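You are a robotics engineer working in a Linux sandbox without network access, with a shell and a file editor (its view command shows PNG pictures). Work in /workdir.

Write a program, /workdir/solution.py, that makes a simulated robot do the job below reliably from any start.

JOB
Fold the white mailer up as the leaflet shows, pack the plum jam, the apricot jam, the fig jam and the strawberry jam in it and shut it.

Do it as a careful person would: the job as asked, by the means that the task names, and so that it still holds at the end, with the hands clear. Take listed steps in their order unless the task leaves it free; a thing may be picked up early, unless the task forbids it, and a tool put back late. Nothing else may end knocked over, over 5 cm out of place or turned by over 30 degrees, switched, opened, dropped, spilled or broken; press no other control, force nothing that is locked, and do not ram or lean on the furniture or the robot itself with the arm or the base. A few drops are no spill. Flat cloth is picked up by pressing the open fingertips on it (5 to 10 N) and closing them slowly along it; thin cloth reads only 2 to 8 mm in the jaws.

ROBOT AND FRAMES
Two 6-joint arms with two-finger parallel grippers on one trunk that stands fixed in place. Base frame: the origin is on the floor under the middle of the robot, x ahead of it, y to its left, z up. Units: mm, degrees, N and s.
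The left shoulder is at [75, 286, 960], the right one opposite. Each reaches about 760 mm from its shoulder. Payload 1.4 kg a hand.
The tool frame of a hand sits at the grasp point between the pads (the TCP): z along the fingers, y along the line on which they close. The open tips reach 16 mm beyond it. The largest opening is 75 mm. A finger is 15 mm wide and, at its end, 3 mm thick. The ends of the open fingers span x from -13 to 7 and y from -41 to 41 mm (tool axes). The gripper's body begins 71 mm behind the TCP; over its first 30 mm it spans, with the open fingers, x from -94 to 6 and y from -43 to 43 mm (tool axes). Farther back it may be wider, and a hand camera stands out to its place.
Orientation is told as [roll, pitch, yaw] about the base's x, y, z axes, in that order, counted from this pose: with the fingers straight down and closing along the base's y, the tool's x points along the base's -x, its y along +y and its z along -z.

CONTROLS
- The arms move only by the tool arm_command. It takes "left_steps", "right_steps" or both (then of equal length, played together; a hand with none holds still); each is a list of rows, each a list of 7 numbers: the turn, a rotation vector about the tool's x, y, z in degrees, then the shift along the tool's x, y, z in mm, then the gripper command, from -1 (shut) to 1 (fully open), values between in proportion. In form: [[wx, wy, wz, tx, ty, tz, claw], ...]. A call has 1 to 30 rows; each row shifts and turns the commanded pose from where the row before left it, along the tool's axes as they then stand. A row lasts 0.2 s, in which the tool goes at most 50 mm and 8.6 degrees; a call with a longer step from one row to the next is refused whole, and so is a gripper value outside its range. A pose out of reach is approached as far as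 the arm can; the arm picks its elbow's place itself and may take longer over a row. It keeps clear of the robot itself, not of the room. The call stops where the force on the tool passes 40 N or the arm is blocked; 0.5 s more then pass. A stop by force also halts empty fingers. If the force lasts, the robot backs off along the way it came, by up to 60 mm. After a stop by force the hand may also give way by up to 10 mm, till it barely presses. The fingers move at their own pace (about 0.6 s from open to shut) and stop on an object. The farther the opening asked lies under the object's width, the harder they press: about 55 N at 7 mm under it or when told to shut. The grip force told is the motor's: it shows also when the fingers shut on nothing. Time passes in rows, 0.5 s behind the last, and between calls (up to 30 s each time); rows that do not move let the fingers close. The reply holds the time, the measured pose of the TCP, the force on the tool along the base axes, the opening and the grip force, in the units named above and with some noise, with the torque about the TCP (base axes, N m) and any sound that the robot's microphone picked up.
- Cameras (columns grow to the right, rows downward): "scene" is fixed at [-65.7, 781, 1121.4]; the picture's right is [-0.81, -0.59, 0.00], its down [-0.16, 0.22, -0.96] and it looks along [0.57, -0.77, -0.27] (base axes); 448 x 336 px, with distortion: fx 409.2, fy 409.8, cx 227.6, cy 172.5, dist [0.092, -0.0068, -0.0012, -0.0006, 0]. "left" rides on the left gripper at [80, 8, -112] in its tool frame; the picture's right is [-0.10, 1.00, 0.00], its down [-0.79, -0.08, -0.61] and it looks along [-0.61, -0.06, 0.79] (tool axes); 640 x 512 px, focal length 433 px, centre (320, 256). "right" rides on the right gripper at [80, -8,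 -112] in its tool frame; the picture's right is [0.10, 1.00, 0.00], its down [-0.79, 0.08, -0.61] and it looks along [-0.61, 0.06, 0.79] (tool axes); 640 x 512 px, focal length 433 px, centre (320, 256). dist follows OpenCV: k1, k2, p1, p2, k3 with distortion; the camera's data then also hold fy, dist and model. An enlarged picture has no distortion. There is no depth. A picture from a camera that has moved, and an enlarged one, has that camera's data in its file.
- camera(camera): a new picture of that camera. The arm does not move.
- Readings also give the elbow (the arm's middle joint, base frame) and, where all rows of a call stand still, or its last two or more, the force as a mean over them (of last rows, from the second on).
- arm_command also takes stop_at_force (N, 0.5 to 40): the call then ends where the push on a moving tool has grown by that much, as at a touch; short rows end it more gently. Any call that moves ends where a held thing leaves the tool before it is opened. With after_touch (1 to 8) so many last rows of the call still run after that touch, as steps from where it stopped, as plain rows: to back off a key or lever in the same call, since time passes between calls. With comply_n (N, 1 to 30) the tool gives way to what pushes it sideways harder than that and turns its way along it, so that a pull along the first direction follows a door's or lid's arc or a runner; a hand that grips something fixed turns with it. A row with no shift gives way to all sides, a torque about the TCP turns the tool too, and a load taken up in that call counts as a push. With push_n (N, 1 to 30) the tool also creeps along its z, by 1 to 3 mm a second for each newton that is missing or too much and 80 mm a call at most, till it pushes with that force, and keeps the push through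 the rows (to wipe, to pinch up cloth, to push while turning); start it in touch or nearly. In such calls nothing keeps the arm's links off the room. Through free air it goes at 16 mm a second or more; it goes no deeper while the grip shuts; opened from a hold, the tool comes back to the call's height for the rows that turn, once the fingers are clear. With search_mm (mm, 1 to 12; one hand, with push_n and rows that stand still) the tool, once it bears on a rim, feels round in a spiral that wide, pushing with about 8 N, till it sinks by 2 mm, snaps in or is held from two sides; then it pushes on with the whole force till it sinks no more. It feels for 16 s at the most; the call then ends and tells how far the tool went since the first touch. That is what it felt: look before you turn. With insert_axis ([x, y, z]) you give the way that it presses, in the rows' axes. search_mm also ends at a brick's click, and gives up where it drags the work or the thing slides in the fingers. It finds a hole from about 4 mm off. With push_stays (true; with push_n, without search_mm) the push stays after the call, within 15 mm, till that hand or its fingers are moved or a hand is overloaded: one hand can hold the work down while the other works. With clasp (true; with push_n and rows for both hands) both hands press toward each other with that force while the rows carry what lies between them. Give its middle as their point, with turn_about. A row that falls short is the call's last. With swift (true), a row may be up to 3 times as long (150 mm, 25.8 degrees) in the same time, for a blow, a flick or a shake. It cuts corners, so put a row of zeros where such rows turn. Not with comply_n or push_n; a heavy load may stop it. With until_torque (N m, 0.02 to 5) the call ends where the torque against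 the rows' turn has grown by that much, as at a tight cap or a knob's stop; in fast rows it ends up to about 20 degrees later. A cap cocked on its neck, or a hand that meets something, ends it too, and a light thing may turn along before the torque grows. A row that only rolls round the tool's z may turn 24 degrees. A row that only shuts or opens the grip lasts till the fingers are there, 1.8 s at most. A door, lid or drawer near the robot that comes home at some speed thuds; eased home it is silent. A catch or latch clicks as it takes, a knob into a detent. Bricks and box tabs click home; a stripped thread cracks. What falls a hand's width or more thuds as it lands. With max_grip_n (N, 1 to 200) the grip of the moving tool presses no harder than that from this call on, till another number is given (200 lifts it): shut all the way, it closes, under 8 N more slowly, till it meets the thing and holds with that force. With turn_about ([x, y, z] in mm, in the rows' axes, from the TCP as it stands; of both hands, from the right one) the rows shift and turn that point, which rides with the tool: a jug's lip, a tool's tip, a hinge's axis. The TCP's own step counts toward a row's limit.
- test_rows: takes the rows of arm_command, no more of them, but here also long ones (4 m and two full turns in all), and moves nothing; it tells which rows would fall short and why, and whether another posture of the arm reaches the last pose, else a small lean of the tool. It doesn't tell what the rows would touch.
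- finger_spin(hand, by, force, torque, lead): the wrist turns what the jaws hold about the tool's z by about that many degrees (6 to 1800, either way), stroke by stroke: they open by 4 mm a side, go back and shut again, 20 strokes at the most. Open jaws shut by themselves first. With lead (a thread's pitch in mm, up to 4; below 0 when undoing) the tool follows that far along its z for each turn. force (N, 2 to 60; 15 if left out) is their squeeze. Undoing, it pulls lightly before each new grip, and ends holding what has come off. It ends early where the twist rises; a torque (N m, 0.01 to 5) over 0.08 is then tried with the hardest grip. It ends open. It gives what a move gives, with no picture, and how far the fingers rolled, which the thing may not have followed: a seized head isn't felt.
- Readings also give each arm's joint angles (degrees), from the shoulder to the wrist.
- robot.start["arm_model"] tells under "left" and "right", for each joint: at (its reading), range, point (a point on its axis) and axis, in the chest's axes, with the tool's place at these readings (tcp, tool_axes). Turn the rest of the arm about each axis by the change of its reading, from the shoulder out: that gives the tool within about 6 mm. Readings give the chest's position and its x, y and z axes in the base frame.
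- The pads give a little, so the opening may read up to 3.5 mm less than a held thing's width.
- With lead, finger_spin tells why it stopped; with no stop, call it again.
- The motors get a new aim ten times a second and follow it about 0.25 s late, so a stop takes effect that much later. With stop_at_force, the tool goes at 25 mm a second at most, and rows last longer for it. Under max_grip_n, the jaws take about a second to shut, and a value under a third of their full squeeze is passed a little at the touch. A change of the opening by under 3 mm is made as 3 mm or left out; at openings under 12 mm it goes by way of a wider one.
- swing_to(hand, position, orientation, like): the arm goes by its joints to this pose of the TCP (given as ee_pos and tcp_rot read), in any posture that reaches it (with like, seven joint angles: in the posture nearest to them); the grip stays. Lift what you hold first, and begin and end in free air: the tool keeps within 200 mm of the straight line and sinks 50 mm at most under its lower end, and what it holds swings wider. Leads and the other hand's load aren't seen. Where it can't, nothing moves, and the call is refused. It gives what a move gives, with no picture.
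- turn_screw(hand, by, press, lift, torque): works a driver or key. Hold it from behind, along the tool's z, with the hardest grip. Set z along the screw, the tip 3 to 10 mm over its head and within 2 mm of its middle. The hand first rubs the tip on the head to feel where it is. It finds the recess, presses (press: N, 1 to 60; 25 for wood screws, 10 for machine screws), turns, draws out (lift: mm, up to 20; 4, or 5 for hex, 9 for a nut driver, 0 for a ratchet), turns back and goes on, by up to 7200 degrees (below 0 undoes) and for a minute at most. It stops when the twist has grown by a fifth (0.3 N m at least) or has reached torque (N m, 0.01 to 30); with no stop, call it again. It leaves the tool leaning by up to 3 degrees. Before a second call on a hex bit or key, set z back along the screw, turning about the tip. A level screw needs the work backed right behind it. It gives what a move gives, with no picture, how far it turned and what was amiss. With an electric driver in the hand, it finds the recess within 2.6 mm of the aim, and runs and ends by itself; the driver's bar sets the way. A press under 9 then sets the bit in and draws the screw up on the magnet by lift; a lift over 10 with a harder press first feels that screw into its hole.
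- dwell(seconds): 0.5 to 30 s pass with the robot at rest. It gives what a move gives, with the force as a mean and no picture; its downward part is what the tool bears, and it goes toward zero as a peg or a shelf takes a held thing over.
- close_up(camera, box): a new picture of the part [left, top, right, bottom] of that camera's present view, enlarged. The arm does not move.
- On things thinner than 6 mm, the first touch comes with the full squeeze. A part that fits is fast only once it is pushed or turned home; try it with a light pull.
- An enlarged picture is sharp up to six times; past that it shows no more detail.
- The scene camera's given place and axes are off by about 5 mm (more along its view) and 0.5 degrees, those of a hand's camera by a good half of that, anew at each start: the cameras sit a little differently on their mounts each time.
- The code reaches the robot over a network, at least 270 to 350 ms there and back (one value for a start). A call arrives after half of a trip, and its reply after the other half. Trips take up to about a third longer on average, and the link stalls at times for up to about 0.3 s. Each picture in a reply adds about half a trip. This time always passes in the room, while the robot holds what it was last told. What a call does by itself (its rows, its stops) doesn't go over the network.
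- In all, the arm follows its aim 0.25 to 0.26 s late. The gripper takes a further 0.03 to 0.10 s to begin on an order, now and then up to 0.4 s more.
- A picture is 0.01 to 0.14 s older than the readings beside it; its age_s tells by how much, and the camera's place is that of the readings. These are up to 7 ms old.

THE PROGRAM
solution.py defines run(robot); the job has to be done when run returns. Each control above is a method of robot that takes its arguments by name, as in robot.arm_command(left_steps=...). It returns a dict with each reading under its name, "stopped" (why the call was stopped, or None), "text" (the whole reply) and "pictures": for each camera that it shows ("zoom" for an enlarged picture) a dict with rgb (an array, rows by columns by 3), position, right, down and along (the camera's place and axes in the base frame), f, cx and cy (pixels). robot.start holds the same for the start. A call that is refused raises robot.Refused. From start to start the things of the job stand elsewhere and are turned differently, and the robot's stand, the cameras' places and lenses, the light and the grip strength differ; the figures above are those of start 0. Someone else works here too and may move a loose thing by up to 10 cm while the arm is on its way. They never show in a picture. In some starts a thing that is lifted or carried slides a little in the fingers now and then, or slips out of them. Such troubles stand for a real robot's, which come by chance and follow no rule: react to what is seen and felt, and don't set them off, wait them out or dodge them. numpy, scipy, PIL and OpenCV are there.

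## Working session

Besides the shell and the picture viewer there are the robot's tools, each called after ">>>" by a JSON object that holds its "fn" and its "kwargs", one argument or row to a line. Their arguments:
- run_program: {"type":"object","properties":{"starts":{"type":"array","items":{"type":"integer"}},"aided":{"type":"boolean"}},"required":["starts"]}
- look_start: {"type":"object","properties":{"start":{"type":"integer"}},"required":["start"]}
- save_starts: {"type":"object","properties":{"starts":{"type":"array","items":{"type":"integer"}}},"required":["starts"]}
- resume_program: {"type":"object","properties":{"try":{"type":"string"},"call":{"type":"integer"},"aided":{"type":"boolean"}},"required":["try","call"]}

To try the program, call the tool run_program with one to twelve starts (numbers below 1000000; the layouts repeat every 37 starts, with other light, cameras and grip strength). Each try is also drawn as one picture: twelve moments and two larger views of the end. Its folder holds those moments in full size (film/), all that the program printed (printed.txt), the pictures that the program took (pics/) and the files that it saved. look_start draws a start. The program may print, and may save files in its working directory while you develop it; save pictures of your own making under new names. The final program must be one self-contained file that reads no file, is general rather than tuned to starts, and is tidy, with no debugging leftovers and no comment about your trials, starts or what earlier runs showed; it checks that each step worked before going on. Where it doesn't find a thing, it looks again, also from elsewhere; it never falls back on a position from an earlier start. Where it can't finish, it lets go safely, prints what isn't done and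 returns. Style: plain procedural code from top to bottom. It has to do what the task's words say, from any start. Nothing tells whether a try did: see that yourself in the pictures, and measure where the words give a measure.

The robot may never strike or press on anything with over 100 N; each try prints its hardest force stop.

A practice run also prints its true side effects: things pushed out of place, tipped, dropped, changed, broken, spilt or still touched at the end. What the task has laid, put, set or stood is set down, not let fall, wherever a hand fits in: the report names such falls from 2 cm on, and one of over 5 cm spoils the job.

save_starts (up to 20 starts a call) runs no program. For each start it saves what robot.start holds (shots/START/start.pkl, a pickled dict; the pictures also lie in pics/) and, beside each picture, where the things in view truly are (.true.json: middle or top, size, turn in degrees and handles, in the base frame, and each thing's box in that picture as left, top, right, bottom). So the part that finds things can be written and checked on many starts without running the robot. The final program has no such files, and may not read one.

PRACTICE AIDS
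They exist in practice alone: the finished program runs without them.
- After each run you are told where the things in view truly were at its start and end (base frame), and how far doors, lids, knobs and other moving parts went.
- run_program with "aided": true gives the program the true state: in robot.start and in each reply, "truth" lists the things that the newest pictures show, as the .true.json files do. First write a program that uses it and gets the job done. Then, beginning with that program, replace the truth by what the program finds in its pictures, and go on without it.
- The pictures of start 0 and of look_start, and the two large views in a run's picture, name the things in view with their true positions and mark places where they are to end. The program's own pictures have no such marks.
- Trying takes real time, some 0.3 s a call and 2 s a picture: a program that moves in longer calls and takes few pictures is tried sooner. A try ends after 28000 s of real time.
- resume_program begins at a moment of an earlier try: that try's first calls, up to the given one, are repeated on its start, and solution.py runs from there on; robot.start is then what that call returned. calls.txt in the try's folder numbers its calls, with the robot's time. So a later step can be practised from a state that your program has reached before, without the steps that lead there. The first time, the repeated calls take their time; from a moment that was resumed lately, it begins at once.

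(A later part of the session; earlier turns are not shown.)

```bash
cd /workdir; cat src/g_fold.py
```

```text
# ---------------------------------------------------------------- creasing flaps that lie flat
# A crease keeps about 0.6 of what it is bent beyond 14 degrees, so a flap has to go far past upright to stay upright.

def plan_jaws(hand, name, keys):
    """Plans a stroke in which one fingertip pins the card inside a crease while the jaws tilt about it."""
    crease, out, _ = FLAPS[name]
    way = heading(out)

    def point(option, inside, tilt, grip, z=0, press=0, shut=False, share=1):
        flip, slant = option
        aside = {'tuck': -30 * flip, 'front': -30}.get(name, 0)
        pivot = np.array([crease[0], crease[1] + aside, CARD + z + 4 * abs(sin(slant))]) - inside * way
        axes = rot(tilt * heading(out - 90)) @ rot(slant * way) @ tool_axes(out + 90 * flip)
        result = at(pivot, axes, grip, flip, [0, 0, -press], shut)
        result.off[1] *= share
        return result

    options = [(abs(slant) / 6, (flip, slant)) for flip in (1, -1) for slant in range(-35, 36, 5)]
    return easiest(hand, point, options, lambda P: [P(*key) for key in keys])


def plan_lift(hand, name):
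    depth, tilt = FLAPS[name][2], 46 if name[0] == 'inner' else 54
    plan = plan_jaws(hand, name, [(65 - depth, -6, 75, 0, 16), (7, -6, 75, 70), (7, tilt, depth), (7, tilt, 75, 8)])
    plan.tilt = tilt
    return plan


def lift_flap(plan, name, attempt):
    """Hooks the free edge of a flat flap with one fingertip and swings it up, so that it keeps standing off the table."""
    hand, J, (crease, out, depth) = plan.hand, plan.point, FLAPS[name]
    bias, press = ((-2.6, 16), (-4, 16), (-3.2, 20), (-5, 18), (-1.5, 16))[attempt % 5]
    wide, near = 65 - depth, depth + 5

    def hooked(angle, force):
        return J(inside, bias + angle, np.hypot(span - (depth - 1) * (1 - cos(angle)), (depth - 1) * sin(angle)), 0, force, True)

    approach(hand, lambda: J(wide, -6, 75, 70))
    doubt(FOLD[name], 25)
    move(hand, [J(wide, -6, 75, 20), J(wide, -6, 75, 5), J(wide, -6, 75, 3.5, 4, share=-1)], 12, 0, 9)
    for sweep in (15, 22):
        move(hand, [J(sweep, -6, near, 3, 4, share=-1)] * 2, 12, 1)
        inside = near / 2 - (fingertips(hand) - world([*crease, 0])) @ heading(S.x[BOX[2]] + out)
        if inside > 6:
            break
    move(hand, [J(inside, bias, near, -1, press, share=0.4)] * 2, 12, 0)
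    span, tilt = gap(hand), bias + 14
    move(hand, [hooked(angle, press) for angle in (0, 0, 0.7, 1.5, 2.2, 3, 4, 6, 9, 14)], 10)
    if gap(hand) > depth - 8 and squeeze(hand) > 3:
        inside, span, tilt = inside + gap(hand) - span, gap(hand), plan.tilt
        move(hand, [hooked(angle, 20) for angle in np.linspace(16, tilt - bias, 8)], 10, 2, 12)
    span = gap(hand)
    move(hand, [J(inside, tilt, span, 3), J(inside, tilt, min(span + 14, 75), 4), J(inside, tilt, 75, 8), J(inside - 4, tilt / 2, 75, 30),
                J(inside - 4, 0, 75, 70)], 10, 2, 200)
    check(hand, {name: 0.45 * tilt * (span > depth - 12)})


def plan_fold(hand, name, angle):
    depth = FLAPS[name][2]
    inside = 69 - depth * cos(angle)
    return plan_jaws(hand, name, [(inside, -1, 75, 0, 18), (inside, -1, 75, depth * sin(angle) + 45), (inside, 54, 50), (inside, 54, 8)])


def fold_flap(plan, name):
    """Gets a fingertip behind a flap that stands off the table and shuts the jaws over it.

    The tuck flap is folded less than the others: its spring against the front wall is what keeps the lid shut.
    """
    hand, J, depth, start = plan.hand, plan.point, FLAPS[name][2], fold(name)
    inside, height = 69 - depth * cos(start), depth * sin(start)
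    most = 54 if name != 'tuck' else 44 if start < 50 else 49
    last_grip = 7 if name != 'tuck' else inside * cos(most) + 4.5
    approach(hand, lambda: J(inside, -1, 75, height + 45))
    doubt(FOLD[name], 35)
    arc = []
    for angle in np.arange(start + 2, 170, 4):
        edge = np.array([inside + depth * cos(angle), depth * sin(angle)])
        reach = np.sqrt(max(edge @ edge - height ** 2, 100))
        tilt = np.degrees(np.arctan2(edge[1], edge[0]) - np.arctan2(height, reach))
        if tilt > most:
            break
        arc.append(J(inside, tilt, min(reach - 4, 75), 0, 20))
    move(hand, [J(inside, -1, 75, 15), J(inside, -1, 75, -2), J(inside, 1, 75, 0, 18)] + [J(inside, 1, 66, 0, 18)] * 2 + arc, 12, 0, 10)
    move(hand, [J(inside, most, grip, 0, 17) for grip in np.linspace(max(reach - 6, last_grip), last_grip, 12)], 10, 3, 200)
    move(hand, [J(inside, most, last_grip + 23, 0, 10), J(inside, most - 15, 60, 0, 4), J(inside, 20, 75, 4), J(inside, 0, 75, 85)], 10, 2)
    check(hand, {name: 23 + most})


def plan_press(hand, name):
    depth = FLAPS[name][2]
    inside = min(depth + 6, 68 - depth * cos(fold(name)))
    plan = plan_jaws(hand, name, [(inside, 0, 75, 0, 16), (inside, 0, 75, depth + 30), (inside, 25, inside), (inside, 34, 36)])
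    plan.inside = inside
    return plan


def press_flap(plan, name):
    """Presses a standing flap down nearly flat on its panel, after which it stays upright."""
    hand, J, depth, inside = plan.hand, plan.point, FLAPS[name][2], plan.inside
    approach(hand, lambda: J(inside, 0, 75, depth + 30))
    doubt(FOLD[name], 25)
    move(hand, [J(inside, 0, 75, 15), J(inside, 0, 75, -2), J(inside, 3, 75, 0, 16)], 12)
    arc = [J(inside, 12, inside + 8, 0, 18), J(inside, 25, inside + 2, 0, 20)]
    for angle in np.linspace(125, 168, 9):
        radius = np.interp(angle, [125, 170], [0.6 * inside, depth - 11])
        du, dz = inside + radius * cos(angle) + 2 * sin(angle), radius * sin(angle) - 2 * cos(angle) - 1.4
        arc.append(J(inside, np.degrees(np.arctan2(dz, du)), np.hypot(du, dz) - 1, 0, 24, share=angle <= 140))
    move(hand, arc, 10, 4)
    move(hand, [J(inside, 30, 35, 0, 14), J(inside, 25, inside, 0, 6), J(inside, 8, 75, 2), J(inside - 5, 0, 75, depth + 35)], 14, 2)
    S.pressed.add(name)
    check(hand, {name: 92})


def next_stroke(hand, name, attempt):
    """The planner and the stroke that take a flap one step further."""
    if fold(name) < 13:
        return lambda: plan_lift(hand, name), partial(lift_flap, name=name, attempt=attempt)
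    if fold(name) < 60 or name not in WINGS:
        return lambda: plan_fold(hand, name, fold(name)), partial(fold_flap, name=name)
    return lambda: plan_press(hand, name), partial(press_flap, name=name)


def raise_handle(attempt):
    """Works on the flap that is best within reach, to drag the blank by. If none is, slides the blank nearer."""
    def merit(choice):
        score = min(next_stroke(*choice, attempt)[0]().score, plan_fold(*choice, 25).score, 9)
        return score + 6 * (fold(choice[1]) >= 13) + 2 * (choice[0] == 'left') + 2 * (choice[1] in WINGS)

    choice = max(product(SIDE, [*WINGS, 'front', 'tuck']), key=merit)
    if merit(choice) < 4:
        return slide(np.array([max(365, S.edge + 45), 195]))
    planner, stroke = next_stroke(*choice, attempt)
    stroke(planner())


def raise_flap(name, least, usual):
    """Works on a flap till it stays at this angle or more; a wing also till it has been pressed."""
    def stroke(attempt):
        planner, work = next_stroke('left', name, attempt)
        work(placed_for(usual, planner))

    until(lambda: fold(name) >= least and (name in S.pressed or name not in WINGS), stroke, 'a flap could not be raised', 10)


def crease_flaps():
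    """Creases what cannot be backed up later: the lid's wings and tuck, and the inner walls."""
    until(handles, raise_handle, 'no flap could be raised', 12)
    for name in sorted(WINGS, key=fold, reverse=True):
        raise_flap(name, 84, (365, 195, 12))
    for name in (('inner', 1), ('inner', -1)):
        raise_flap(name, 13, (385, 200, 8))
    raise_flap('tuck', 60, (360, 185, 62))


# ---------------------------------------------------------------- the front and the back wall

def plan_hold(hand, options, grip, press, worker):
    """Plans how a hand presses the floor down with its fingertips, clear of the working hand."""
    def point(option, z=0, force=0):
        return at([*option[0], CARD + z], tool_axes(*option[1:]), grip, 0, [0, 0, -force])

    plan = easiest(hand, point, options, lambda P: [P(0, press), P(100)], worker)
    plan.press = press
    return plan


def hold_down(plan):
    hand, P = plan.hand, plan.point
    approach(hand, lambda: P(100))
    move(hand, [P(12), P(-2), P(0, plan.press)], 15)
    S.holding[hand] = S.aim[hand]


def with_holder(plan, holder):
    plan.holder, plan.score = holder, min(plan.score, holder.score + 3)
    return plan


def let_go(hand):
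    """Lifts the holding hand straight up."""
    point = S.holding.pop(hand)
    move(hand, [shifted(point, 4 * UP), shifted(point, 100 * UP)], 15)


def plan_front_wall():
    def point(option, angle, force=0, up=0):
        place = [-57.5 - 48 * cos(angle) - 2 * sin(angle), -25, 1.4 + 48 * sin(angle) - 1.4 * cos(angle) + up]
        return at(place, tool_axes(*option), 0, 0, [force * sin(angle), 0, force * cos(angle)])

    options = [(abs(lean - 25) / 4 + toward / 10, (yaw, toward, lean)) for yaw in (90, 0, -90) for toward in (0, 15, 30, 45) for lean in (15, 25, 35)]
    plan = easiest('right', point, options, lambda P: [P(50, up=60), P(50), P(110), P(165)])
    azimuth = outward('left', world([60, 50, 0])) - S.x[BOX[2]]
    options = [(lean / 8 + abs(yaw) / 30 + abs(toward) / 30 + cost, (spot, azimuth + yaw, azimuth + toward, lean))
               for cost, spot in ((0, (42, 55)), (1, (85, 50))) for yaw in range(-90, 91, 30) for toward in range(-60, 61, 30) for lean in (10, 20, 30, 40)]
    return with_holder(plan, plan_hold('left', options, 0, 20, plan.bulk))


def raise_front_wall(_):
    """Presses the front wall far inward, so that it stays upright; that bends its ears back."""
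    plan = placed_for((390, 160, 22), plan_front_wall)
    P = plan.point
    hold_down(plan.holder)
    approach('right', lambda: P(50, up=60))
    doubt(FOLD['front'], 25)
    for s in (1, -1):
        expect(FOLD['front ear', s], -40, 15)
    move('right', [P(50), P(75, 1), P(100, 3), P(120, 4), P(135, 5)], 12)
    for angle, force in ((145, 6), (153, 8), (160, 10), (163, 13), (163, 16)):
        move('right', [P(angle, force)], 6, 4)
    move('right', [P(163, 16)] * 6 + [P(150, 3), P(120), P(90), P(60), P(60, up=60)], 12, 2)
    let_go('left')
    check('right', {'front': 95})


# How the back wall is swung over by the left wing: its angle, the lid's slope, and the push along u and z.
BACK_SWING = [(0, 0, 0, 0), (10, 10, 0, 1), (20, 20, 0, 1), (30, 26, -1, 1), (45, 33, -3, 1), (60, 30, -5, 0), (75, 22, -7, -2),
              (90, 15, -9, -3), (105, 14, -9, -4), (120, 19, -8, -6), (135, 26, -6, -9), (148, 32, -4, -12), (160, 36, -2, -15),
              (166, 38, -1, -18)]


def wing_point(option, s, angles, out=28, grip=2, shut=False, force=(0, 0, 0)):
    """A way point with the jaws astride a wing, the fingertips so far out from its crease."""
    flip, slant = option
    return on(('wing', s), angles, [182, s * (76.7 + out), 0], rot(slant * UP) @ tool_axes(flip, -90 * s, 90), grip, force, shut)


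def plan_back_wall():
    def point(option, back, slope, wing=45, **more):
        return wing_point(option, 1, {'back': back, 'lid': slope - back, ('wing', 1): wing}, **more)

    start = (fold('back'), fold('back') + fold('lid'), fold(('wing', 1)))
    plan = easiest('left', point, [(abs(slant - 10) / 2, (0, slant)) for slant in (10, 5, 15, 20)], lambda P: [P(*start, out=100, grip=40), P(*start)],
                   further=lambda P: [P(back, slope) for back, slope, *_ in BACK_SWING[1::3]] + [P(86, 11, 72, out=95, grip=44)])
    options = [((lean - 30) / 4, ((-23, -5), 0, 0, lean)) for lean in (30, 34, 38, 42)]
    return with_holder(plan, plan_hold('right', options, 70, 22, plan.bulk))


def raise_back_wall(_):
    """Holds the lid by its left wing and drives the back wall far inward with it, so that the wall stays upright."""
    plan = placed_for((390, 160, 22), plan_back_wall)
    G, wing = plan.point, ('wing', 1)
    hold_down(plan.holder)
    holder = S.holding['right']
    start = (fold('back'), fold('back') + fold('lid'), fold(wing))
    approach('left', lambda: G(*start, out=100, grip=40))
    move('left', [G(*start, grip=40)], 15)
    move('left', [G(*start, shut=True)], 10, 3, 200)
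    if gap('left') < 1.2:
        raise Upset('the jaws missed the wing')
    doubt([FOLD['back'], FOLD['lid'], FOLD[wing]], 35)
    for s in (1, -1):
        expect(FOLD['back ear', s], -38, 15)
    stages = [stage for stage in BACK_SWING if stage[0] >= start[0]]
    for part in (stages[:-8], stages[-8:-4], stages[-4:-1], stages[-1:] * 8):
        if part:
            braced = aim((holder.p, holder.R), holder.grip, holder.force - part[-1][2] * heading(S.x[BOX[2]]))
            drive({'left': [G(back, slope, shut=True, force=(du, 0, dz)) for back, slope, du, dz in part], 'right': [braced]}, 12)
            if np.linalg.norm(true_pose('left')[0] - S.aim['left'].p) > 30:
                raise Upset('the back wall has jammed')
    back_up = [G(back, slope, shut=True) for back, slope in ((150, 36), (135, 36), (120, 32), (100, 22))] + [G(86, 11, 68, shut=True)]
    drive({'left': back_up, 'right': [holder]}, 12)
    move('left', [G(86, 11, 72, grip=44)] * 2 + [G(86, 11, 76, out=95, grip=44)], 12, 2)
    let_go('right')
    for name, angle in (('back', 84), ('lid', -74), (wing, 69), ('front', 81)):
        expect(FOLD[name], angle, 8)
    survey('left', ['back', 'lid'])


# ---------------------------------------------------------------- the sides

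def plan_ear(hand, wall):
    """Plans how one fingertip sweeps an ear in round the wall's end and the jaws pinch it to the wall."""
    s, k, name = SIDE[hand], 1 if wall == 'back' else -1, (wall + ' ear', SIDE[hand])

    def point(option, du, dv, grip, low=0, force=(0, 0), up=0):
        flip, yaw, roll, lean = option
        z = 33 - 21 * low
        axes = rot([0, 12 * k * low, 0]) @ tool_axes(90 * s * flip + yaw, -90 * s + yaw, lean - (16 if flip > 0 else 2) * low) @ rot(roll * UP)
        place = [k * (57.5 + z * cos(fold(wall)) / sin(fold(wall)) + du), s * (84.8 + dv), z + up]
        return at(place, axes, grip, k * s * flip, [k * force[0], s * force[1], 0])

    behind = max(52 * sin(-fold(name)), 0) + 14
    options = [(abs(yaw) / 4 + abs(roll) / 4 + abs(lean - 44) / 3, (flip, yaw, roll, lean))
               for flip in (1, -1) for yaw in range(-15, 16, 5) for roll in (-10, -5, 0, 5, 10) for lean in (36, 40, 44, 48)]
    plan = easiest(hand, point, options, lambda P: [P(behind, 55, 15, 1, up=20), P(behind, 26, 15, 1), P(-20, 28, 40, 1), P(-33, 2, 54),
                                                    P(-26, -22, 44), P(-9, -22, 10), P(-30, 60, 54, up=60)])
    plan.name = name
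    return plan


def fold_ear(plan):
    hand, P = plan.hand, plan.point

    def swept(angle, grip, force=0.0, low=0.0, radius=33):
        return P(3 * cos(angle) - radius * sin(angle), radius * cos(angle) + 2 * sin(angle), grip, low, (-force * cos(angle), -force * sin(angle)))

    approach(hand, lambda: P(-30, 60, 54, up=70))
    behind = max(52 * sin(-fold(plan.name)), 0) + 14
    doubt(FOLD[plan.name], 40)
    move(hand, [P(behind, 60, 15, 1, up=70), P(behind, 55, 15, 1, up=20), P(behind, 26, 15, 1)], 15)
    move(hand, [P(8, 32, 20, 1, (-3, 0))] + [swept(angle, grip, 3, 1, 35) for angle, grip in ((15, 28), (30, 36), (45, 44))], 10)
    move(hand, [swept(angle, grip, 3 + angle / 40, low) for angle, grip, low in ((60, 50, 0.6), (75, 54, 0.25), (90, 54, 0))], 10)
    move(hand, [swept(angle, grip, 3 + angle / 30) for angle, grip in ((105, 51), (120, 45), (133, 38))], 8)
    move(hand, [P(-20, -22, 25, 0, (0, -5)), P(-14, -22, 17, 0, (0, -3)), P(-9, -22, 11, 0, (0, -2))], 6, 3)
    move(hand, [P(-22, -22, 36), swept(120, 50), swept(90, 54), swept(65, 54, radius=36), P(-30, 60, 54, up=20), P(-30, 60, 54, up=70)], 10, 2)
    check(hand, {plan.name: 92})


def wall_point(s, slant, v, z, grip, lean=0, force=(0, 0), u=36, finger=-1):
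    """A way point at a side wall with the jaws across it, told for the fingertip nearer the middle; the hand comes from the front."""
    return at([u, s * v, z], rot([-s * lean, 0, 0]) @ tool_axes(0, 0, slant), grip, finger * s, [0, s * force[0], force[1]])


def palm_point(s, z, grip, u=36, press=0, shut=False):
    """The jaws astride the rolled side wall, so slanted that the palm between them bears on its top."""
    point = wall_point(s, 50, 89 - grip, z, grip, 0, (0, -press), u)
    point.off, point.shut = np.array([6, 0, -66.0]), shut
    return point


def plan_roll(hand):
    s = SIDE[hand]
    keys = [(230, 5, 0, 15), (195, 25, 0, 30), (150, 80, 0, 45), (92, 100, 0, 45), (56, 80, 50, 40), (52, 52, 42, 18), (77, 24, 14),
            (170, 110, 60, 30)]
    return easiest(hand, partial(wall_point, s), [(abs(slant - 25) / 5, slant) for slant in range(10, 41, 5)],
                   lambda P: [P(*key) for key in keys], further=lambda P: [palm_point(s, 18, 10, press=25), palm_point(s, 90, 36, 0)])


def roll_over(plan):
    """Swings the outer wall up and rolls the inner wall over the ears, till the jaws are astride both."""
    hand, P, outer = plan.hand, plan.point, ('outer', SIDE[plan.hand])
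    approach(hand, lambda: P(170, 110, 60, 30))
    start = fold(outer)
    doubt([FOLD[name, SIDE[hand]] for name in ('outer', 'top', 'inner')], 35)
    if start < 20:
        move(hand, [P(230, 50, 0, 15), P(230, 12, 0, 15), P(230, 5, 0, 15)], 15, 2)
        move(hand, [P(212, 5, 0, 20), P(206, 6, 0, 22)], 8)
        arc = [P(88.2 + radius * cos(angle), radius * sin(angle), 0, lean, (-sin(angle), cos(angle))) for angle, radius, lean in (
            (8, 114, 26), (14, 110, 32), (22, 104, 38), (30, 100, 45), (45, 100, 45), (60, 100, 45), (75, 100, 45), (88, 100, 45))]
        move(hand, arc[:3], 8)
        move(hand, arc[3:] + [P(70, 90, 40, 45, (-2, -1))], 10, 0)
    else:
        move(hand, [P(175, 60, 75, 48, finger=1), P(160, 30, 75, 48, finger=1)], 15)
        move(hand, [P(90.2 + 45 * cos(angle), 45 * sin(angle) - 2, 75, 48, finger=1) for angle in np.linspace(max(start - 12, 25), 88, 6)], 10)
    move(hand, [P(*key) for key in ((56, 80, 50, 40, (-2, -2)), (50, 68, 48, 30, (-2, -3)), (52, 52, 42, 18, (-2, -3)),
                                    (58, 36, 36, 10, (-2, -2)), (64, 26, 29, 5, (-2, -1)))], 8)
    move(hand, [P(71, 28, 20), P(76, 33, 13), P(77, 36, 11)], 4, 2)


def latch(hand):
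    """Pinches the rolled wall and presses on its top till the tabs click into the floor.

    Where the tabs have caught on the floor short of their slots, the jaws comb the inner wall up to free them.
    """
    W = partial(palm_point, SIDE[hand])
    for u in (33, 28, 37, 25, 33, 30):
        if S.clicked:
            break
        move(hand, [W(30, 13, u)], 6, 2)
        set_jaws(hand, 9.5, 9, True, 8)
        if gap(hand) > 10.4:
            move(hand, [W(30, 22, u), W(24, 22, u)], 6, 2, 200)
            move(hand, [W(30, 15, u), W(40, 9.5, u, shut=True)], 3, 5, 12)
        try:
            for press, wiggle in ((4, 0), (10, 0), (16, -3), (21, 3), (25, -3), (28, 3), (30, -3), (30, 3)):
                move(hand, [W(19, 9.5, u + wiggle, press, True)], 5, 2, 4.5)
                if S.clicked or felt(hand) > 32:
                    break
        except Upset:
            pass
        set_jaws(hand, 14)
    move(hand, [W(22, 14, 30), W(24, 20, 30), W(26, 30, 30), W(45, 36, 20), W(90, 36, 0)], 10)


def plan_wall_grip(hand, worker):
    """Plans how a hand holds the mailer by the finished side wall, tilted a little to keep the other side down."""
    def point(slant, back, grip, shut=False):
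        result = wall_point(SIDE[hand], slant, 85, 26 + back * cos(slant), grip, -1.5, (0, -4 * shut), 25 - back * sin(slant), 0)
        result.shut = shut
        return result

    return easiest(hand, point, [(abs(slant - 42) / 5, slant) for slant in range(22, 51, 4)], lambda P: [P(90, 36)], worker, lambda P: [P(0, 10)])


def grip_wall(plan):
    hand, P = plan.hand, plan.point
    approach(hand, lambda: P(90, 36))
    move(hand, [P(0, 36)], 12)
    move(hand, [P(0, 9, True)], 12, 5, 25)
    if not 5 < gap(hand) < 14:
        raise Upset('the jaws missed the side wall')
    S.holding[hand] = S.aim[hand]


def plan_side(hand):
    plans = [plan_roll(hand)]
    for wall in ('back', 'front'):
        if plans[-1].score <= -15:
            return plans[-1]
        plans.append(plan_ear(hand, wall))
    plan = SimpleNamespace(score=min(plan.score for plan in plans), bulk=np.vstack([plan.bulk for plan in plans]))
    if hand == 'left':
        return with_holder(plan, plan_wall_grip('right', plan.bulk))
    options = [(abs(lean - 25) / 8 + abs(yaw) / 10, ((0, v), flip + yaw, yaw - 90, lean))
               for v in (62, 50) for flip in (90, -90) for yaw in (0, -15, 15, -30, 30) for lean in (5, 15, 25, 35, 42)]
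    return with_holder(plan, plan_hold('left', options, 50, 22, plan.bulk))


def close_side(hand, _):
    """Folds the two ears of the hand's own side in and locks the side wall over them, while the other hand holds the mailer."""
    s, other = SIDE[hand], OTHER[hand]
    holder = placed_for((390, 150, 10) if s > 0 else (390, 195, 0), lambda: plan_side(hand), 30).holder
    (grip_wall if s > 0 else hold_down)(holder)
    for _ in range(5):
        walls = [wall for wall in ('front', 'back') if fold((wall + ' ear', s)) < 84]
        if not walls or fold(('outer', s)) > 20:
            break
        fold_ear(plan_ear(hand, walls[0]))
    else:
        raise Upset('an ear does not stay in')
    S.clicked = False
    roll_over(plan_roll(hand))
    latch(hand)
    clicked, parts = S.clicked, ['front', 'back', *((part, s) for part in ('front ear', 'back ear', 'outer', 'top', 'inner'))]
    for name in parts if clicked else ():
        expect(FOLD[name], 90, 1)
    for name, sprung in (('outer', 45), ('top', 37), ('inner', 75)) if not clicked else ():
        expect(FOLD[name, s], sprung, 20)
    park(hand)
    if s > 0:
        S.holding.pop(other)
        move(other, [holder.point(0, 36)] * 3 + [holder.point(90, 36)], 12, 1, 200)
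    else:
        let_go(other)
    check(other, {('outer', s): fold(('outer', s))})
    if clicked and fold(('outer', s)) > 82:
        for name in parts:
            expect(FOLD[name], 90, 0)
            S.locked.add(name)


def fold_up():
    crease_flaps()
    raise_flap('front', 64, (360, 185, 62))
    until(lambda: fold('front') > 81, raise_front_wall, 'the front wall does not stay up')
    until(lambda: fold('back') > 74, raise_back_wall, 'the back wall does not stay up')
    for hand in ('right', 'left'):
        until(lambda: ('outer', SIDE[hand]) in S.locked, partial(close_side, hand), f'the {hand} side wall is not locked')
```

```bash
cd /workdir; cat dev/h.py; cat dev/ov.py; ls runs | tail -30
```

```text
# ---- dev harness
import pickle, time, traceback
np.set_printoptions(precision=1,suppress=True,linewidth=220)
LOG=open('log.txt','w')
D=SimpleNamespace(shares=[],n=0,T={},fresh=set(),verbose=True)
def say(*a): print(*a,file=LOG,flush=True)
SHORT={'front wall':'front','back wall':'back','lid':'lid','tuck flap':'tuck'}
for _n,_s in (('left',1),('right',-1)):
    for _a,_b in (('outer wall','outer'),('wall top','top'),('inner wall','inner'),('front ear','front ear'),('back ear','back ear'),('lid wing','wing')): SHORT[f'{_n} {_a}']=(_b,_s)
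LONG={v:'white mailer '+k for k,v in SHORT.items()}
def nm(k): return k if isinstance(k,str) else ''.join(w[0] for w in k[0].split())+'.LR'[k[1]]
def tfolds(): return {SHORT[n[13:]]:t['now'] for n,t in D.T.items() if 'now' in t and n[13:] in SHORT}
def tbox():
    m=D.T.get('white mailer')
    return None if m is None else np.array([*m['centre'][:2],m['yaw']+90])
def tstate():
    m=D.T.get('white mailer')
    if m is None: return ''
    return ' '.join(f'{nm(k)}={v:.0f}' for k,v in tfolds().items() if abs(v)>1.5 and LONG[k] in D.fresh and k not in getattr(S,'locked',()))+f" B{tbox()}"+(f" tilt{m['tilt']} z{m['centre'][2]}" if m['tilt'] else '')
def local(p):
    o,A=box_frame(S.x); return (p-o)@A
class Spy:
    def __init__(s,r): s.r=r; s.Refused=getattr(r,'Refused',Exception); s.start=r.start; s.eat(r.start)
    def eat(s,r):
        if 'truth' in r: D.fresh={t['name'] for t in r['truth']}
        for t in r.get('truth',[]): D.T[t['name']]=t
    def __getattr__(s,k):
        def f(**a):
            try: r=getattr(s.r,k)(**a)
            except s.Refused as e: say('   !! refused',k,str(e)[:200]); raise
            D.n+=1; s.eat(r)
            for l in r['text'].split('\n'):
                if k=='arm_command' and l.strip() and not l.startswith(('left_','right_','chest','clock')) and 'joints allow' not in l and 'stops so far' not in l and ('held thing' not in l or S.carrying): say('   !!',D.n,l[:150],*([r['left_contact_force'],r['right_contact_force']] if 'limit' in l else []))
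            return r
        return f
def st(tag='',*hands):
    o=[]
    for h in hands:
        p,R=true_pose(h); A=box_frame(S.x)[1]
        o+=[h[0],local(p+TIP*R[:,2]).round(),'F',(np.array(S.reading[h+'_contact_force'])@A).round(),'g',gap(h),round(squeeze(h))]
    say('  .',D.n,tag,*o,tstate())
def snap(size=110,at=(0,0,50)):
    print('snap',file=open('snaps.txt','a')); p=D.scene
    d=world(at)-p['position']; u=p['cx']+p['f']*(d@p['right'])/(d@p['along']); v=p['cy']+p['f']*(d@p['down'])/(d@p['along'])
    h=size*p['f']/(d@p['along'])
    S.robot.close_up(camera='scene',box=[int(max(0,u-h*4/3)),int(max(0,v-h)),int(min(448,u+h*4/3)),int(min(336,v+h))])
def checkpoint(name):
    pickle.dump(({k:v for k,v in vars(S).items() if k!='robot'},vars(D)),open(f'cp_{name}.pkl','wb'))
def resume(robot,tr,name):
    a,b=pickle.load(open(f'/workdir/runs/{tr}/cp_{name}.pkl','rb'))
    S.pressed=set(WINGS); vars(S).update(a); vars(D).update(b); S.robot=Spy(robot)
def _safe(f,/,*a,**k):
    try: f(*a,**k)
    except Exception: say('   ?? harness',traceback.format_exc()[-300:])
def _wrap(name,before=None,after=None):
    f=globals()[name]
    def g(*a,**k):
        if before: _safe(before,*a,**k)
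        r=f(*a,**k)
        if after: _safe(after,r,*a,**k)
        return r
    globals()[name]=g
def _desc(a):
    if isinstance(a,SimpleNamespace): return f"{a.hand[0]} {a.score:.0f} {np.round(a.option,0).tolist() if not any(isinstance(o,tuple) for o in np.atleast_1d(np.array(a.option,object))) else [o if isinstance(o,tuple) else round(o) for o in a.option]}"
    return nm(a) if isinstance(a,tuple) and isinstance(a[0],str) else str(a)
def _title(n):
    def f(*a,**k):
        if not S.holding and not S.carrying: checkpoint(D.n)
        say(f"== {D.n} t{S.reading.get('clock',0):.0f}",n,*map(_desc,[*a,*k.values()]),S.x[BOX].round())
    return f
for _n in 'slide drag lift_flap fold_flap press_flap hold_down grip_wall raise_front_wall raise_back_wall fold_ear roll_over latch close_side pack_jar square_wing shut_lid recover find_jars fold_up pack shut'.split(): _wrap(_n,_title(_n))
def _looked(v,hand):
    if v is not None: pickle.dump((dict(vars(v),tones=None,clear=None),S.x,S.P,tbox(),tfolds(),D.T),open(f'v{D.n:03d}.pkl','wb'))
_wrap('look',None,_looked)
_wrap('fit_view',None,lambda r,*a,**k: D.shares.append(round(float(r),2)))
def _bf0(v,*a): D.shares=[]; D.l0=local(true_pose(v.hand)[0]); D.unsure=[n for n in CREASES if spread(n)>3]
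def _bf1(r,v,*a):
    T=tfolds(); say('  fit',D.n,v.hand[0],D.shares,'' if r else 'FAILED','moved',(local(true_pose(v.hand)[0])-D.l0).round(),*(['off',(S.x[BOX]-tbox()).round()] if tbox() is not None else []),
        *[f"{nm(n)}={fold(n):.0f}~{spread(n):.0f}/{T.get(n,np.nan):.0f}{'' if LONG[n] in D.fresh else '?'}"+('WRONG' if LONG[n] in D.fresh and spread(n)<5 and abs(T[n]-fold(n))>6 else '') for n in CREASES if n in D.unsure or (LONG[n] in D.fresh and abs(T.get(n,0)-fold(n))>6 and n not in S.locked)])
_wrap('best_fit',_bf0,_bf1)
_wrap('drive',None,lambda r,ways,*a,**k: st('',*[h for h in ways if S.aim[h].p[2]<TABLE+130 or S.carrying]) if any(S.aim[h].p[2]<TABLE+130 for h in ways) or S.carrying else None)
_wrap('set_jaws',None,lambda r,h,*a,**k: st('jaws',h))
_wrap('lids_in',None,lambda r,*a,**k: say('  lids',D.n,*[l.round() for l in r],'best %.2f'%lid_scores(a[0],a[1],a[2],1.5)[0].max(),'true',*[np.array(t['centre']) for n,t in D.T.items() if n.endswith(' jam') and 'goal' not in n and n in D.fresh]))
_wrap('table_edge_in',None,lambda r,v: say('  edge in',D.n,v.hand[0],r))
_wrap('locate',None,lambda r,*a: say('  located',D.n,S.x[BOX],tstate()))
_wrap('find_table_edge',None,lambda r,*a: say('  edge',r))
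_wrap('check_lid',None,lambda r: say('  lid seen at',fold('lid'),tstate()))
def _ups(s,*a): Exception.__init__(s,*a); say('   !! UPSET',D.n,*a,'in',[f.name for f in traceback.extract_stack()[-8:-1] if f.name not in('g','<lambda>')])
Upset.__init__=_ups
Unfinished.__init__=lambda s,*a:(Exception.__init__(s,*a),say('   !! UNFINISHED',D.n,*a))[0]
_run=run
def run(robot):
    D.scene={k:v for k,v in robot.start['pictures']['scene'].items() if k!='rgb'}
    try: _run(Spy(robot))
    except Exception: say('   !! ERROR',traceback.format_exc())
    say('== end',D.n,S.reading.get('clock'),tstate())
"""overview of the runs of one batch: strokes in short, with what went wrong"""
import sys,re,glob
AB=dict(lift_flap='L',fold_flap='F',press_flap='P',drag='>',slide='s>',hold_down='h',grip_wall='g',raise_front_wall='FW',raise_back_wall='BW',fold_ear='e',roll_over='R',latch='T',close_side='|S',pack_jar='J',square_wing='Q',shut_lid='LID',recover='REC',find_jars='fj')
for d in sorted(glob.glob(f'/workdir/runs/{sys.argv[1]}_start*'),key=lambda d:int(d.split('start')[1])):
    if len(sys.argv)>2 and d.split('start')[1] not in sys.argv[2:]: continue
    o=[]; last=0
    for l in open(d+'/log.txt'):
        w=l.split()
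        if l.startswith('== end'): o.append('END '+' '.join(x for x in w[4:] if x.startswith(('lid','tuck'))))
        elif l.startswith('=='):
            n=w[3]; last=int(w[1])
            if n in AB and n not in('hold_down','grip_wall'): o.append(AB[n]+(re.search(r'\] (\w+)',l)[1][:2] if n.endswith('flap') else ''))
        elif 'click' in l: o[-1]+=f'{int(w[1])-last}'
        elif 'UPSET' in l or 'UNFIN' in l: o.append('['+w[2]+' '+' '.join(w[3:]).split(' in [')[0][4:30]+']')
        elif '!!' in l: o.append('{'+' '.join(w[1:])[:110].replace('stopped in ','').replace('the commanded pose is now the measured one','').replace('the readings are from after the stop','')+'}')
    print(d.split('start')[1]+':',' '.join(o)[:900])
079_start44
079_start5
079_start53
079_start58
079_start68
079_start8
079_start83
079_start87
080_start38
080_start40
080_start42
080_start46
080_start49
080_start55
080_start56
080_start63
080_start69
080_start81
080_start90
080_start95
081_start38
081_start42
081_start46
081_start49
081_start55
081_start56
081_start63
081_start81
081_start90
081_start95
```

```bash
cd /workdir; python3 dev/ov.py 081
```

```text
38: fj LwL FwL PwL LwR LwR > FwR PwR LiL LiR > Ltu Ltu Ftu Lfr Lfr Ffr FW > BW |S > e e R T12 |S e e R T6 J > J J J Q LID LID LID LID [500 lid does not stay shut] END lid=39 tuck=55
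42: fj LwL LwL FwL PwL LwR > FwR PwR LiL > LiR > Ltu Ltu Ftu Lfr Lfr Ffr FW BW > |S > e e R T11 |S e e R T3 {354 left hand out of reach, approached as far as the arm can: row 1 (row 1: the arm can't take that pose from } J > J J J Q LID {464 row 3 (left hand): the force on the tool passed its limit at 45 N (the readings are from after } [464 arm was stopped] REC LID {475 row 3 (left hand): the force on the tool passed its limit at 42 N (the readings are from after } [475 arm was stopped] REC LID {486 row 5 (left hand): the force on the tool passed its limit at 42 N (the readings are from after } [486 arm was stopped] REC LID {497 row 4 (left hand): the force on the tool passed its limit at 44 N (the readings are from after } [497 arm was stopped] REC [501 lid does not stay shut] END lid=10 tuck=82
46: fj LwL FwL > PwL LwR > FwR PwR LiL LiR > Ltu Ftu Lfr Lfr Ffr FW BW > |S > e e R T10 |S e e R T6 J > J [378 jaws missed the jar] REC J fj J J [428 jaws missed the jar] REC J fj [441 jaws missed the jar] REC J [450 jaws missed the jar] REC J fj [463 jaws missed the jar] REC J fj [476 jaws missed the jar] REC J fj [489 jaws missed the jar] REC [493 all the jars are in the ma] END lid=-75 tuck=68
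49: fj LwL FwL PwL LwR > FwR PwR LiL LiR > Ltu Ltu Ftu Lfr Lfr Ffr FW BW > |S > e e R T33 |S e e R T3 J > J J J Q LID LID LID LID [519 lid does not stay shut] END lid=40 tuck=53
55: fj LwL FwL PwL LwR > FwR PwR LiL LiR > Ltu Ftu Lfr Lfr Ffr FW BW > |S > e e R T10 |S e e R T38 J > J J J Q LID LID LID LID [520 lid does not stay shut] END lid=40 tuck=63
56: fj LwR LwR {70 row 16 (left hand): the force on the tool passed its limit at 41 N (the readings are from after } [70 arm was stopped] REC FwR > PwR LwL > FwL PwL LiL LiR > Ltu Ftu Lfr Lfr Ffr FW BW > |S > e e R T21 |S e e R T7 J > J J J Q LID LID LID LID [531 lid does not stay shut] END lid=38 tuck=75
63: fj Lfr Lfr Ffr > LwL FwL PwL LwR > FwR PwR LiL LiL LiR > Ltu Ltu Ftu FW BW > |S > e e R T8 |S e e R T3 J > J J J Q LID LID [471 mailer has been moved] REC LID END lid=90 tuck=89
81: fj LwL FwL > PwL LwR FwR PwR LiL LiR > Ltu Ltu Ftu Lfr > Ffr FW BW > [234 back wall has jammed] REC BW > [269 mailer cannot be made out] REC [285 mailer cannot be made out] [296 mailer cannot be made out] [322 mailer was not found] END 
90: fj s> LwL FwL PwL > LwR > FwR PwR LiL > LiR > Ltu Ltu Ltu > Ftu Lfr Ffr FW BW > [256 back wall has jammed] REC {259 row 2 (right hand): the force on the tool passed its limit at 40 N (the readings are from after} [259 arm was stopped] BW |S > e e R T {340 row 2 (right hand): the force on the tool passed its limit at 40 N (the readings are from after}58 |S e e R T6 J > J J J Q LID LID END lid=91 tuck=88
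95: fj LwR LwR FwR > > > PwR LwL FwL PwL > LiL LiR LiR > Ltu Ftu Lfr Lfr Ffr FW > BW |S > e e R T {325 row 2 (right hand): the force on the tool passed its limit at 40 N (the readings are from after}51 |S e e R T10 J > J {458 row 6 (right hand): the held thing left the tool; } [458 arm was stopped] REC J fj J J Q LID LID LID LID [594 lid does not stay shut] END lid=39 tuck=60
```

```bash
cd /workdir; for k in 55 56; do echo "#### $k"; awk '/== [0-9]+ t[0-9]+ shut /{f=1} f' runs/081_start$k/log.txt | cut -c1-170 | head -48; done
```

```text
#### 55
== 440 t1189 shut [401. 104.  52.]
  fit 444 l [0.81]  moved [0. 2. 0.] off [-2.  9.  2.] tuck=71~2/66 wL=69~1/70 wR=95~2/93?
== 444 t1202 square_wing 1 0 [403. 103.  52.]
  fit 448 r [0.98]  moved [-3. -0. -2.] off [-2. 11.  2.]
  . 449  r [109.  85. 105.] F [-4. -1.  0.] g 39.8 0 wL=70 lid=-75 wR=93 tuck=66 B[405.  94.  50.]
  . 450  r [110.  85. 105.] F [-2.  1.  2.] g 2.1 50 wL=70 lid=-74 wR=93 tuck=66 B[405.  94.  50.]
  . 452  r [107.  78. 107.] F [-1.  0. -2.] g 2.1 51 wL=89 lid=-76 wR=93 tuck=66 B[405.  91.  51.] tilt1 z772.0
  fit 454 r [0.82]  moved [ 2. -2. -1.] off [-4. 13.  1.] wL=89~1/88
== 454 t1233 shut_lid 0 [401. 104.  52.]
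  fit 458 l [0.71]  moved [ 2.  4. -0.] off [0. 8. 2.]
  . 459  l [118.  21.  96.] F [3. 0. 1.] g 74.8 1 wL=88 lid=-76 wR=93 tuck=68 B[405.  90.  51.]
  . 461  l [-32.  14. 123.] F [-4.  6. 13.] g 75.0 2 wL=88 lid=43 wR=93 tuck=64 B[415.  84.  50.]
  . 462  l [ -0.  -2. 131.] F [ 0.  7. 18.] g 53.8 49 wL=88 lid=14 wR=93 tuck=112 B[425.  72.  53.]
  . 463  l [-13.  -1. 114.] F [-2.  5. 21.] g 53.8 49 wL=88 lid=31 wR=93 tuck=112 B[425.  72.  53.]
  . 464  l [-38.   6.  90.] F [ 4.  6. 24.] g 75.2 2 wL=88 lid=46 wR=93 tuck=79 B[424.  71.  53.]
  . 465  l [-38.   9.  82.] F [-1. 10. 33.] g 75.3 2 wL=88 lid=48 tuck=78 B[425.  70.  54.]
  fit 468 l [0.13, 0.78]  moved [55. 17.  1.] off [1. 5. 0.] lid=8~0/6
  fit 470 l [0.78]  moved [ 1. -1.  1.] off [1. 6. 1.] lid=8~0/6
  fit 473 l [0.79]  moved [ 1. -0. -0.] off [-1.  5.  1.] lid=11~1/6
  lid seen at 7.0 wL=88 lid=6 wR=93 tuck=68 B[390.  43.  55.]
== 473 t1295 shut_lid 1 [389.  48.  56.]
  fit 475 l [0.97]  moved [-2.  0. -0.] off [1. 6. 1.]
  . 478  l [-17.   4. 104.] F [ 0. -0.  2.] g 36.5 2 wL=88 lid=49 wR=93 tuck=133 B[389.  40.  55.]
  . 479  l [-29.   3.  86.] F [1. 2. 2.] g 41.4 3 wL=88 lid=64 wR=93 tuck=125 B[388.  39.  55.]
  . 480  l [-69.   4.  67.] F [3. 0. 4.] g 75.0 0 wL=89 lid=84 wR=93 tuck=66 B[386.  37.  56.]
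  . 481  l [-69.   5.  60.] F [ 1.  3. 20.] g 75.0 0 wL=89 lid=87 wR=93 tuck=43 B[386.  37.  56.]
  fit 485 l [0.57, 0.57, 0.57]  moved [8. 0. 0.] off [ 0.  6. -0.] lid=37~1/36
  fit 487 l [0.7]  moved [ 0.  2. -1.] off [1. 8. 1.] lid=39~0/36
  fit 490 l [0.72]  moved [ 1. -0.  1.] off [-1.  7.  1.] lid=39~1/36
  lid seen at 37.0 wL=88 lid=36 wR=93 tuck=61 B[386.  37.  56.]
== 490 t1348 shut_lid 2 [385.  44.  57.]
  fit 492 l [0.95]  moved [ 2.  3. -0.] off [0. 4. 1.]
  . 494  l [-28.   0. 106.] F [-2.  1.  2.] g 37.7 1 wL=88 lid=60 wR=93 tuck=88 B[386.  37.  56.]
  . 495  l [-37.   1.  83.] F [0. 2. 1.] g 40.7 1 wL=89 lid=74 wR=93 tuck=86 B[386.  37.  56.]
  . 496  l [-66.   4.  65.] F [4. 1. 6.] g 75.0 2 wL=89 lid=85 wR=93 tuck=63 B[386.  37.  56.]
  . 497  l [-66.   5.  59.] F [ 2.  1. 18.] g 75.0 2 wL=89 lid=87 wR=93 tuck=44 B[386.  37.  56.]
  fit 500 l [0.69]  moved [-7. -3.  0.] off [1. 5. 2.] lid=40~0/39
  fit 502 l [0.67]  moved [-1. -2. -2.] off [-0.  8.  2.] lid=41~0/39
  fit 505 l [0.82]  moved [ 1. -0.  1.] off [-1.  6.  1.] lid=41~1/39
  lid seen at 40.0 wL=88 lid=39 wR=93 tuck=64 B[385.  42.  53.]
== 505 t1395 shut_lid 3 [384.  48.  54.]
  fit 507 l [0.95]  moved [ 0.  3. -0.] off [1. 5. 1.]
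  . 509  l [-30.   2. 103.] F [-2.  1.  2.] g 37.5 1 wL=88 lid=62 wR=93 tuck=89 B[385.  42.  53.]
  . 510  l [-38.   1.  82.] F [-2.  2.  2.] g 40.5 1 wL=89 lid=74 wR=93 tuck=87 B[385.  42.  53.]
  . 511  l [-68.   3.  67.] F [ 2. -1.  4.] g 75.0 1 wL=89 lid=84 wR=93 tuck=67 B[385.  42.  53.]
  . 512  l [-69.   4.  60.] F [ 1.  2. 19.] g 75.0 1 wL=89 lid=87 wR=93 tuck=43 B[385.  42.  53.]
  fit 515 l [0.61]  moved [-2. -3. -0.] off [-1.  6.  2.] lid=42~0/40
  fit 517 l [0.71]  moved [-1.  0. -1.] off [-0.  8.  2.] lid=42~0/40
#### 56
== 451 t1193 shut [400. 102.  52.]
  fit 455 l [0.8]  moved [ 0. -0. -0.] off [-7. -7. -1.] tuck=71~2/66 wL=70~0/70 wR=96~2/94?
== 455 t1206 square_wing 1 0 [400. 102.  52.]
  fit 459 r [0.74]  moved [-1. -0. -1.] off [-8. -6. -1.]
  . 460  r [111.  85. 100.] F [-2. -0.  1.] g 40.0 0 lid=-79 wL=70 wR=94 tuck=66 B[407. 109.  53.]
  . 461  r [113.  85.  99.] F [-4. -1.  0.] g 2.1 54 lid=-79 wL=70 wR=94 tuck=66 B[407. 109.  53.]
  . 463  r [110.  79. 101.] F [-4.  0. -1.] g 2.1 54 lid=-80 wL=90 wR=94 tuck=66 B[407. 108.  54.]
  fit 465 r [0.9]  moved [ 1. -4. -1.] off [-9. -3. -1.] wL=90~1/89
== 465 t1236 shut_lid 0 [398. 105.  53.]
  fit 469 l [0.74]  moved [-1.  3.  1.] off [-6. -5. -1.]
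  . 470  l [121.  22.  88.] F [ 2.  0. -1.] g 75.0 0 lid=-80 wL=89 wR=94 tuck=67 B[407. 108.  54.]
  . 472  l [-30.  14. 123.] F [-2.  5. 13.] g 75.1 0 lid=41 wL=89 wR=94 tuck=66 B[417. 103.  54.]
  . 473  l [  1.   2. 129.] F [ 1.  6. 17.] g 53.2 52 lid=14 wL=89 wR=94 tuck=114 B[424.  92.  57.]
  . 474  l [-12.   1. 113.] F [-2.  6. 19.] g 53.1 51 lid=30 wL=89 wR=94 tuck=114 B[425.  92.  57.]
  . 475  l [-36.   9.  89.] F [ 1.  9. 26.] g 75.1 2 lid=44 wL=89 tuck=77 B[424.  91.  58.]
  . 476  l [-33.  13.  81.] F [-3. 11. 35.] g 75.1 2 lid=48 wL=89 tuck=76 B[425.  91.  58.]
  fit 479 l [0.13, 0.8]  moved [62. 17. -0.] off [ -9. -11.  -2.] lid=6~0/3
  fit 481 l [0.82]  moved [-1. -1.  0.] off [-8. -9. -2.] lid=5~0/3
  fit 484 l [0.81]  moved [ 1. -0.  0.] off [ -9. -10.  -2.] lid=8~1/3
  lid seen at 4.0 lid=3 wL=88 wR=94 tuck=68 B[393.  58.  59.]
== 484 t1297 shut_lid 1 [384.  48.  57.]
  fit 486 l [1.0]  moved [-1.  1. -1.] off [ -8. -10.  -2.]
  . 489  l [-12.   1. 107.] F [2. 2. 3.] g 36.0 4 lid=23 wL=88 wR=94 tuck=146 B[382.  30.  59.]
  . 490  l [-26.   1.  86.] F [1. 3. 3.] g 42.4 2 lid=47 wL=88 wR=94 tuck=144 B[381.  29.  60.]
  . 491  l [-38.   3.  78.] F [ 2.  1. 22.] g 75.1 0 lid=38 wL=88 wR=94 tuck=98 B[381.  29.  60.]
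  . 492  l [-35.   6.  69.] F [ 0.  2. 29.] g 75.1 0 lid=41 wL=88 wR=94 tuck=100 B[381.  29.  60.]
  fit 496 l [0.1, 0.63]  moved [70. -2.  0.] off [-11.  -8.  -2.] lid=88~40/10 tuck=67~2/84WRONG
  fit 498 l [0.0, 0.68]  moved [-15.  34.  -0.] off [-8. -8. -1.] lid=15~0/12 tuck=70~2/81WRONG wL=95~1/88WRONG
  fit 501 l [0.73]  moved [ 2. -1.  0.] off [-11.  -9.  -1.] lid=88~40/10 tuck=70~2/79WRONG wL=96~1/88WRONG
  lid seen at 13.0 lid=10 wL=88 wR=94 tuck=79 B[395.  -5.  60.]
== 501 t1350 shut_lid 2 [384. -14.  59.]
  fit 503 l [0.91]  moved [-1.  1.  1.] off [-9. -8. -2.] tuck=72~2/79WRONG wL=95~2/88WRONG
  . 505  l [-26.  20. 107.] F [1. 2. 1.] g 36.9 1 lid=57 wL=88 wR=94 tuck=109 B[395.  -5.  61.]
  . 506  l [-30.  20.  95.] F [-3.  3. 19.] g 41.9 10 lid=59 wL=88 wR=94 tuck=107 B[395.  -5.  61.]
  . 507  l [-65.  24.  67.] F [ 3. -1.  6.] g 75.0 0 lid=84 wL=89 wR=94 tuck=69 B[395.  -6.  61.]
  . 508  l [-64.  24.  60.] F [ 1.  0. 20.] g 75.0 0 lid=87 wL=89 wR=94 tuck=47 B[395.  -6.  61.]
  fit 511 l [0.72]  moved [ 4. -1. -1.] off [-12.  -9.  -2.] lid=37~1/34 wL=95~2/89WRONG
  fit 513 l [0.58, 0.58, 0.33]  moved [-1.  2.  1.] off [-8. -9. -2.] lid=37~0/34 wL=96~1/89WRONG
  fit 516 l [0.75]  moved [ 1. -5. -1.] off [-12.  -7.  -1.] lid=35~1/34 wL=96~2/89WRONG
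  lid seen at 34.0 lid=34 wL=89 wR=94 tuck=67 B[395.  -6.  61.]
== 516 t1401 shut_lid 3 [383. -13.  60.]
  fit 518 l [0.94]  moved [ 2.  4. -1.] off [-10. -10.  -1.] wL=96~2/89WRONG
  . 520  l [-26.   0. 107.] F [0. 3. 2.] g 37.5 0 lid=59 wL=89 wR=94 tuck=95 B[395.  -6.  61.]
  . 521  l [-36.   0.  84.] F [-2. -1.  2.] g 40.6 0 lid=72 wL=89 wR=94 tuck=90 B[395.  -6.  61.]
  . 522  l [-64.   5.  66.] F [4. 1. 2.] g 75.0 0 lid=84 wL=89 wR=94 tuck=69 B[394.  -6.  61.]
  . 523  l [-64.   5.  59.] F [ 2.  2. 18.] g 75.0 0 lid=87 wL=89 wR=94 tuck=46 B[394.  -6.  61.]
  fit 526 l [0.6, 0.56, 0.27]  moved [-12.  -8.   0.] off [-9. -9. -0.] lid=38~0/38 tuck=68~2/75WRONG wL=96~2/89WRONG
  fit 528 l [0.57, 0.6, 0.55]  moved [-2. -2. -3.] off [-10.  -7.  -2.] lid=68~38/38 tuck=69~2/75WRONG wL=96~2/89WRONG
```

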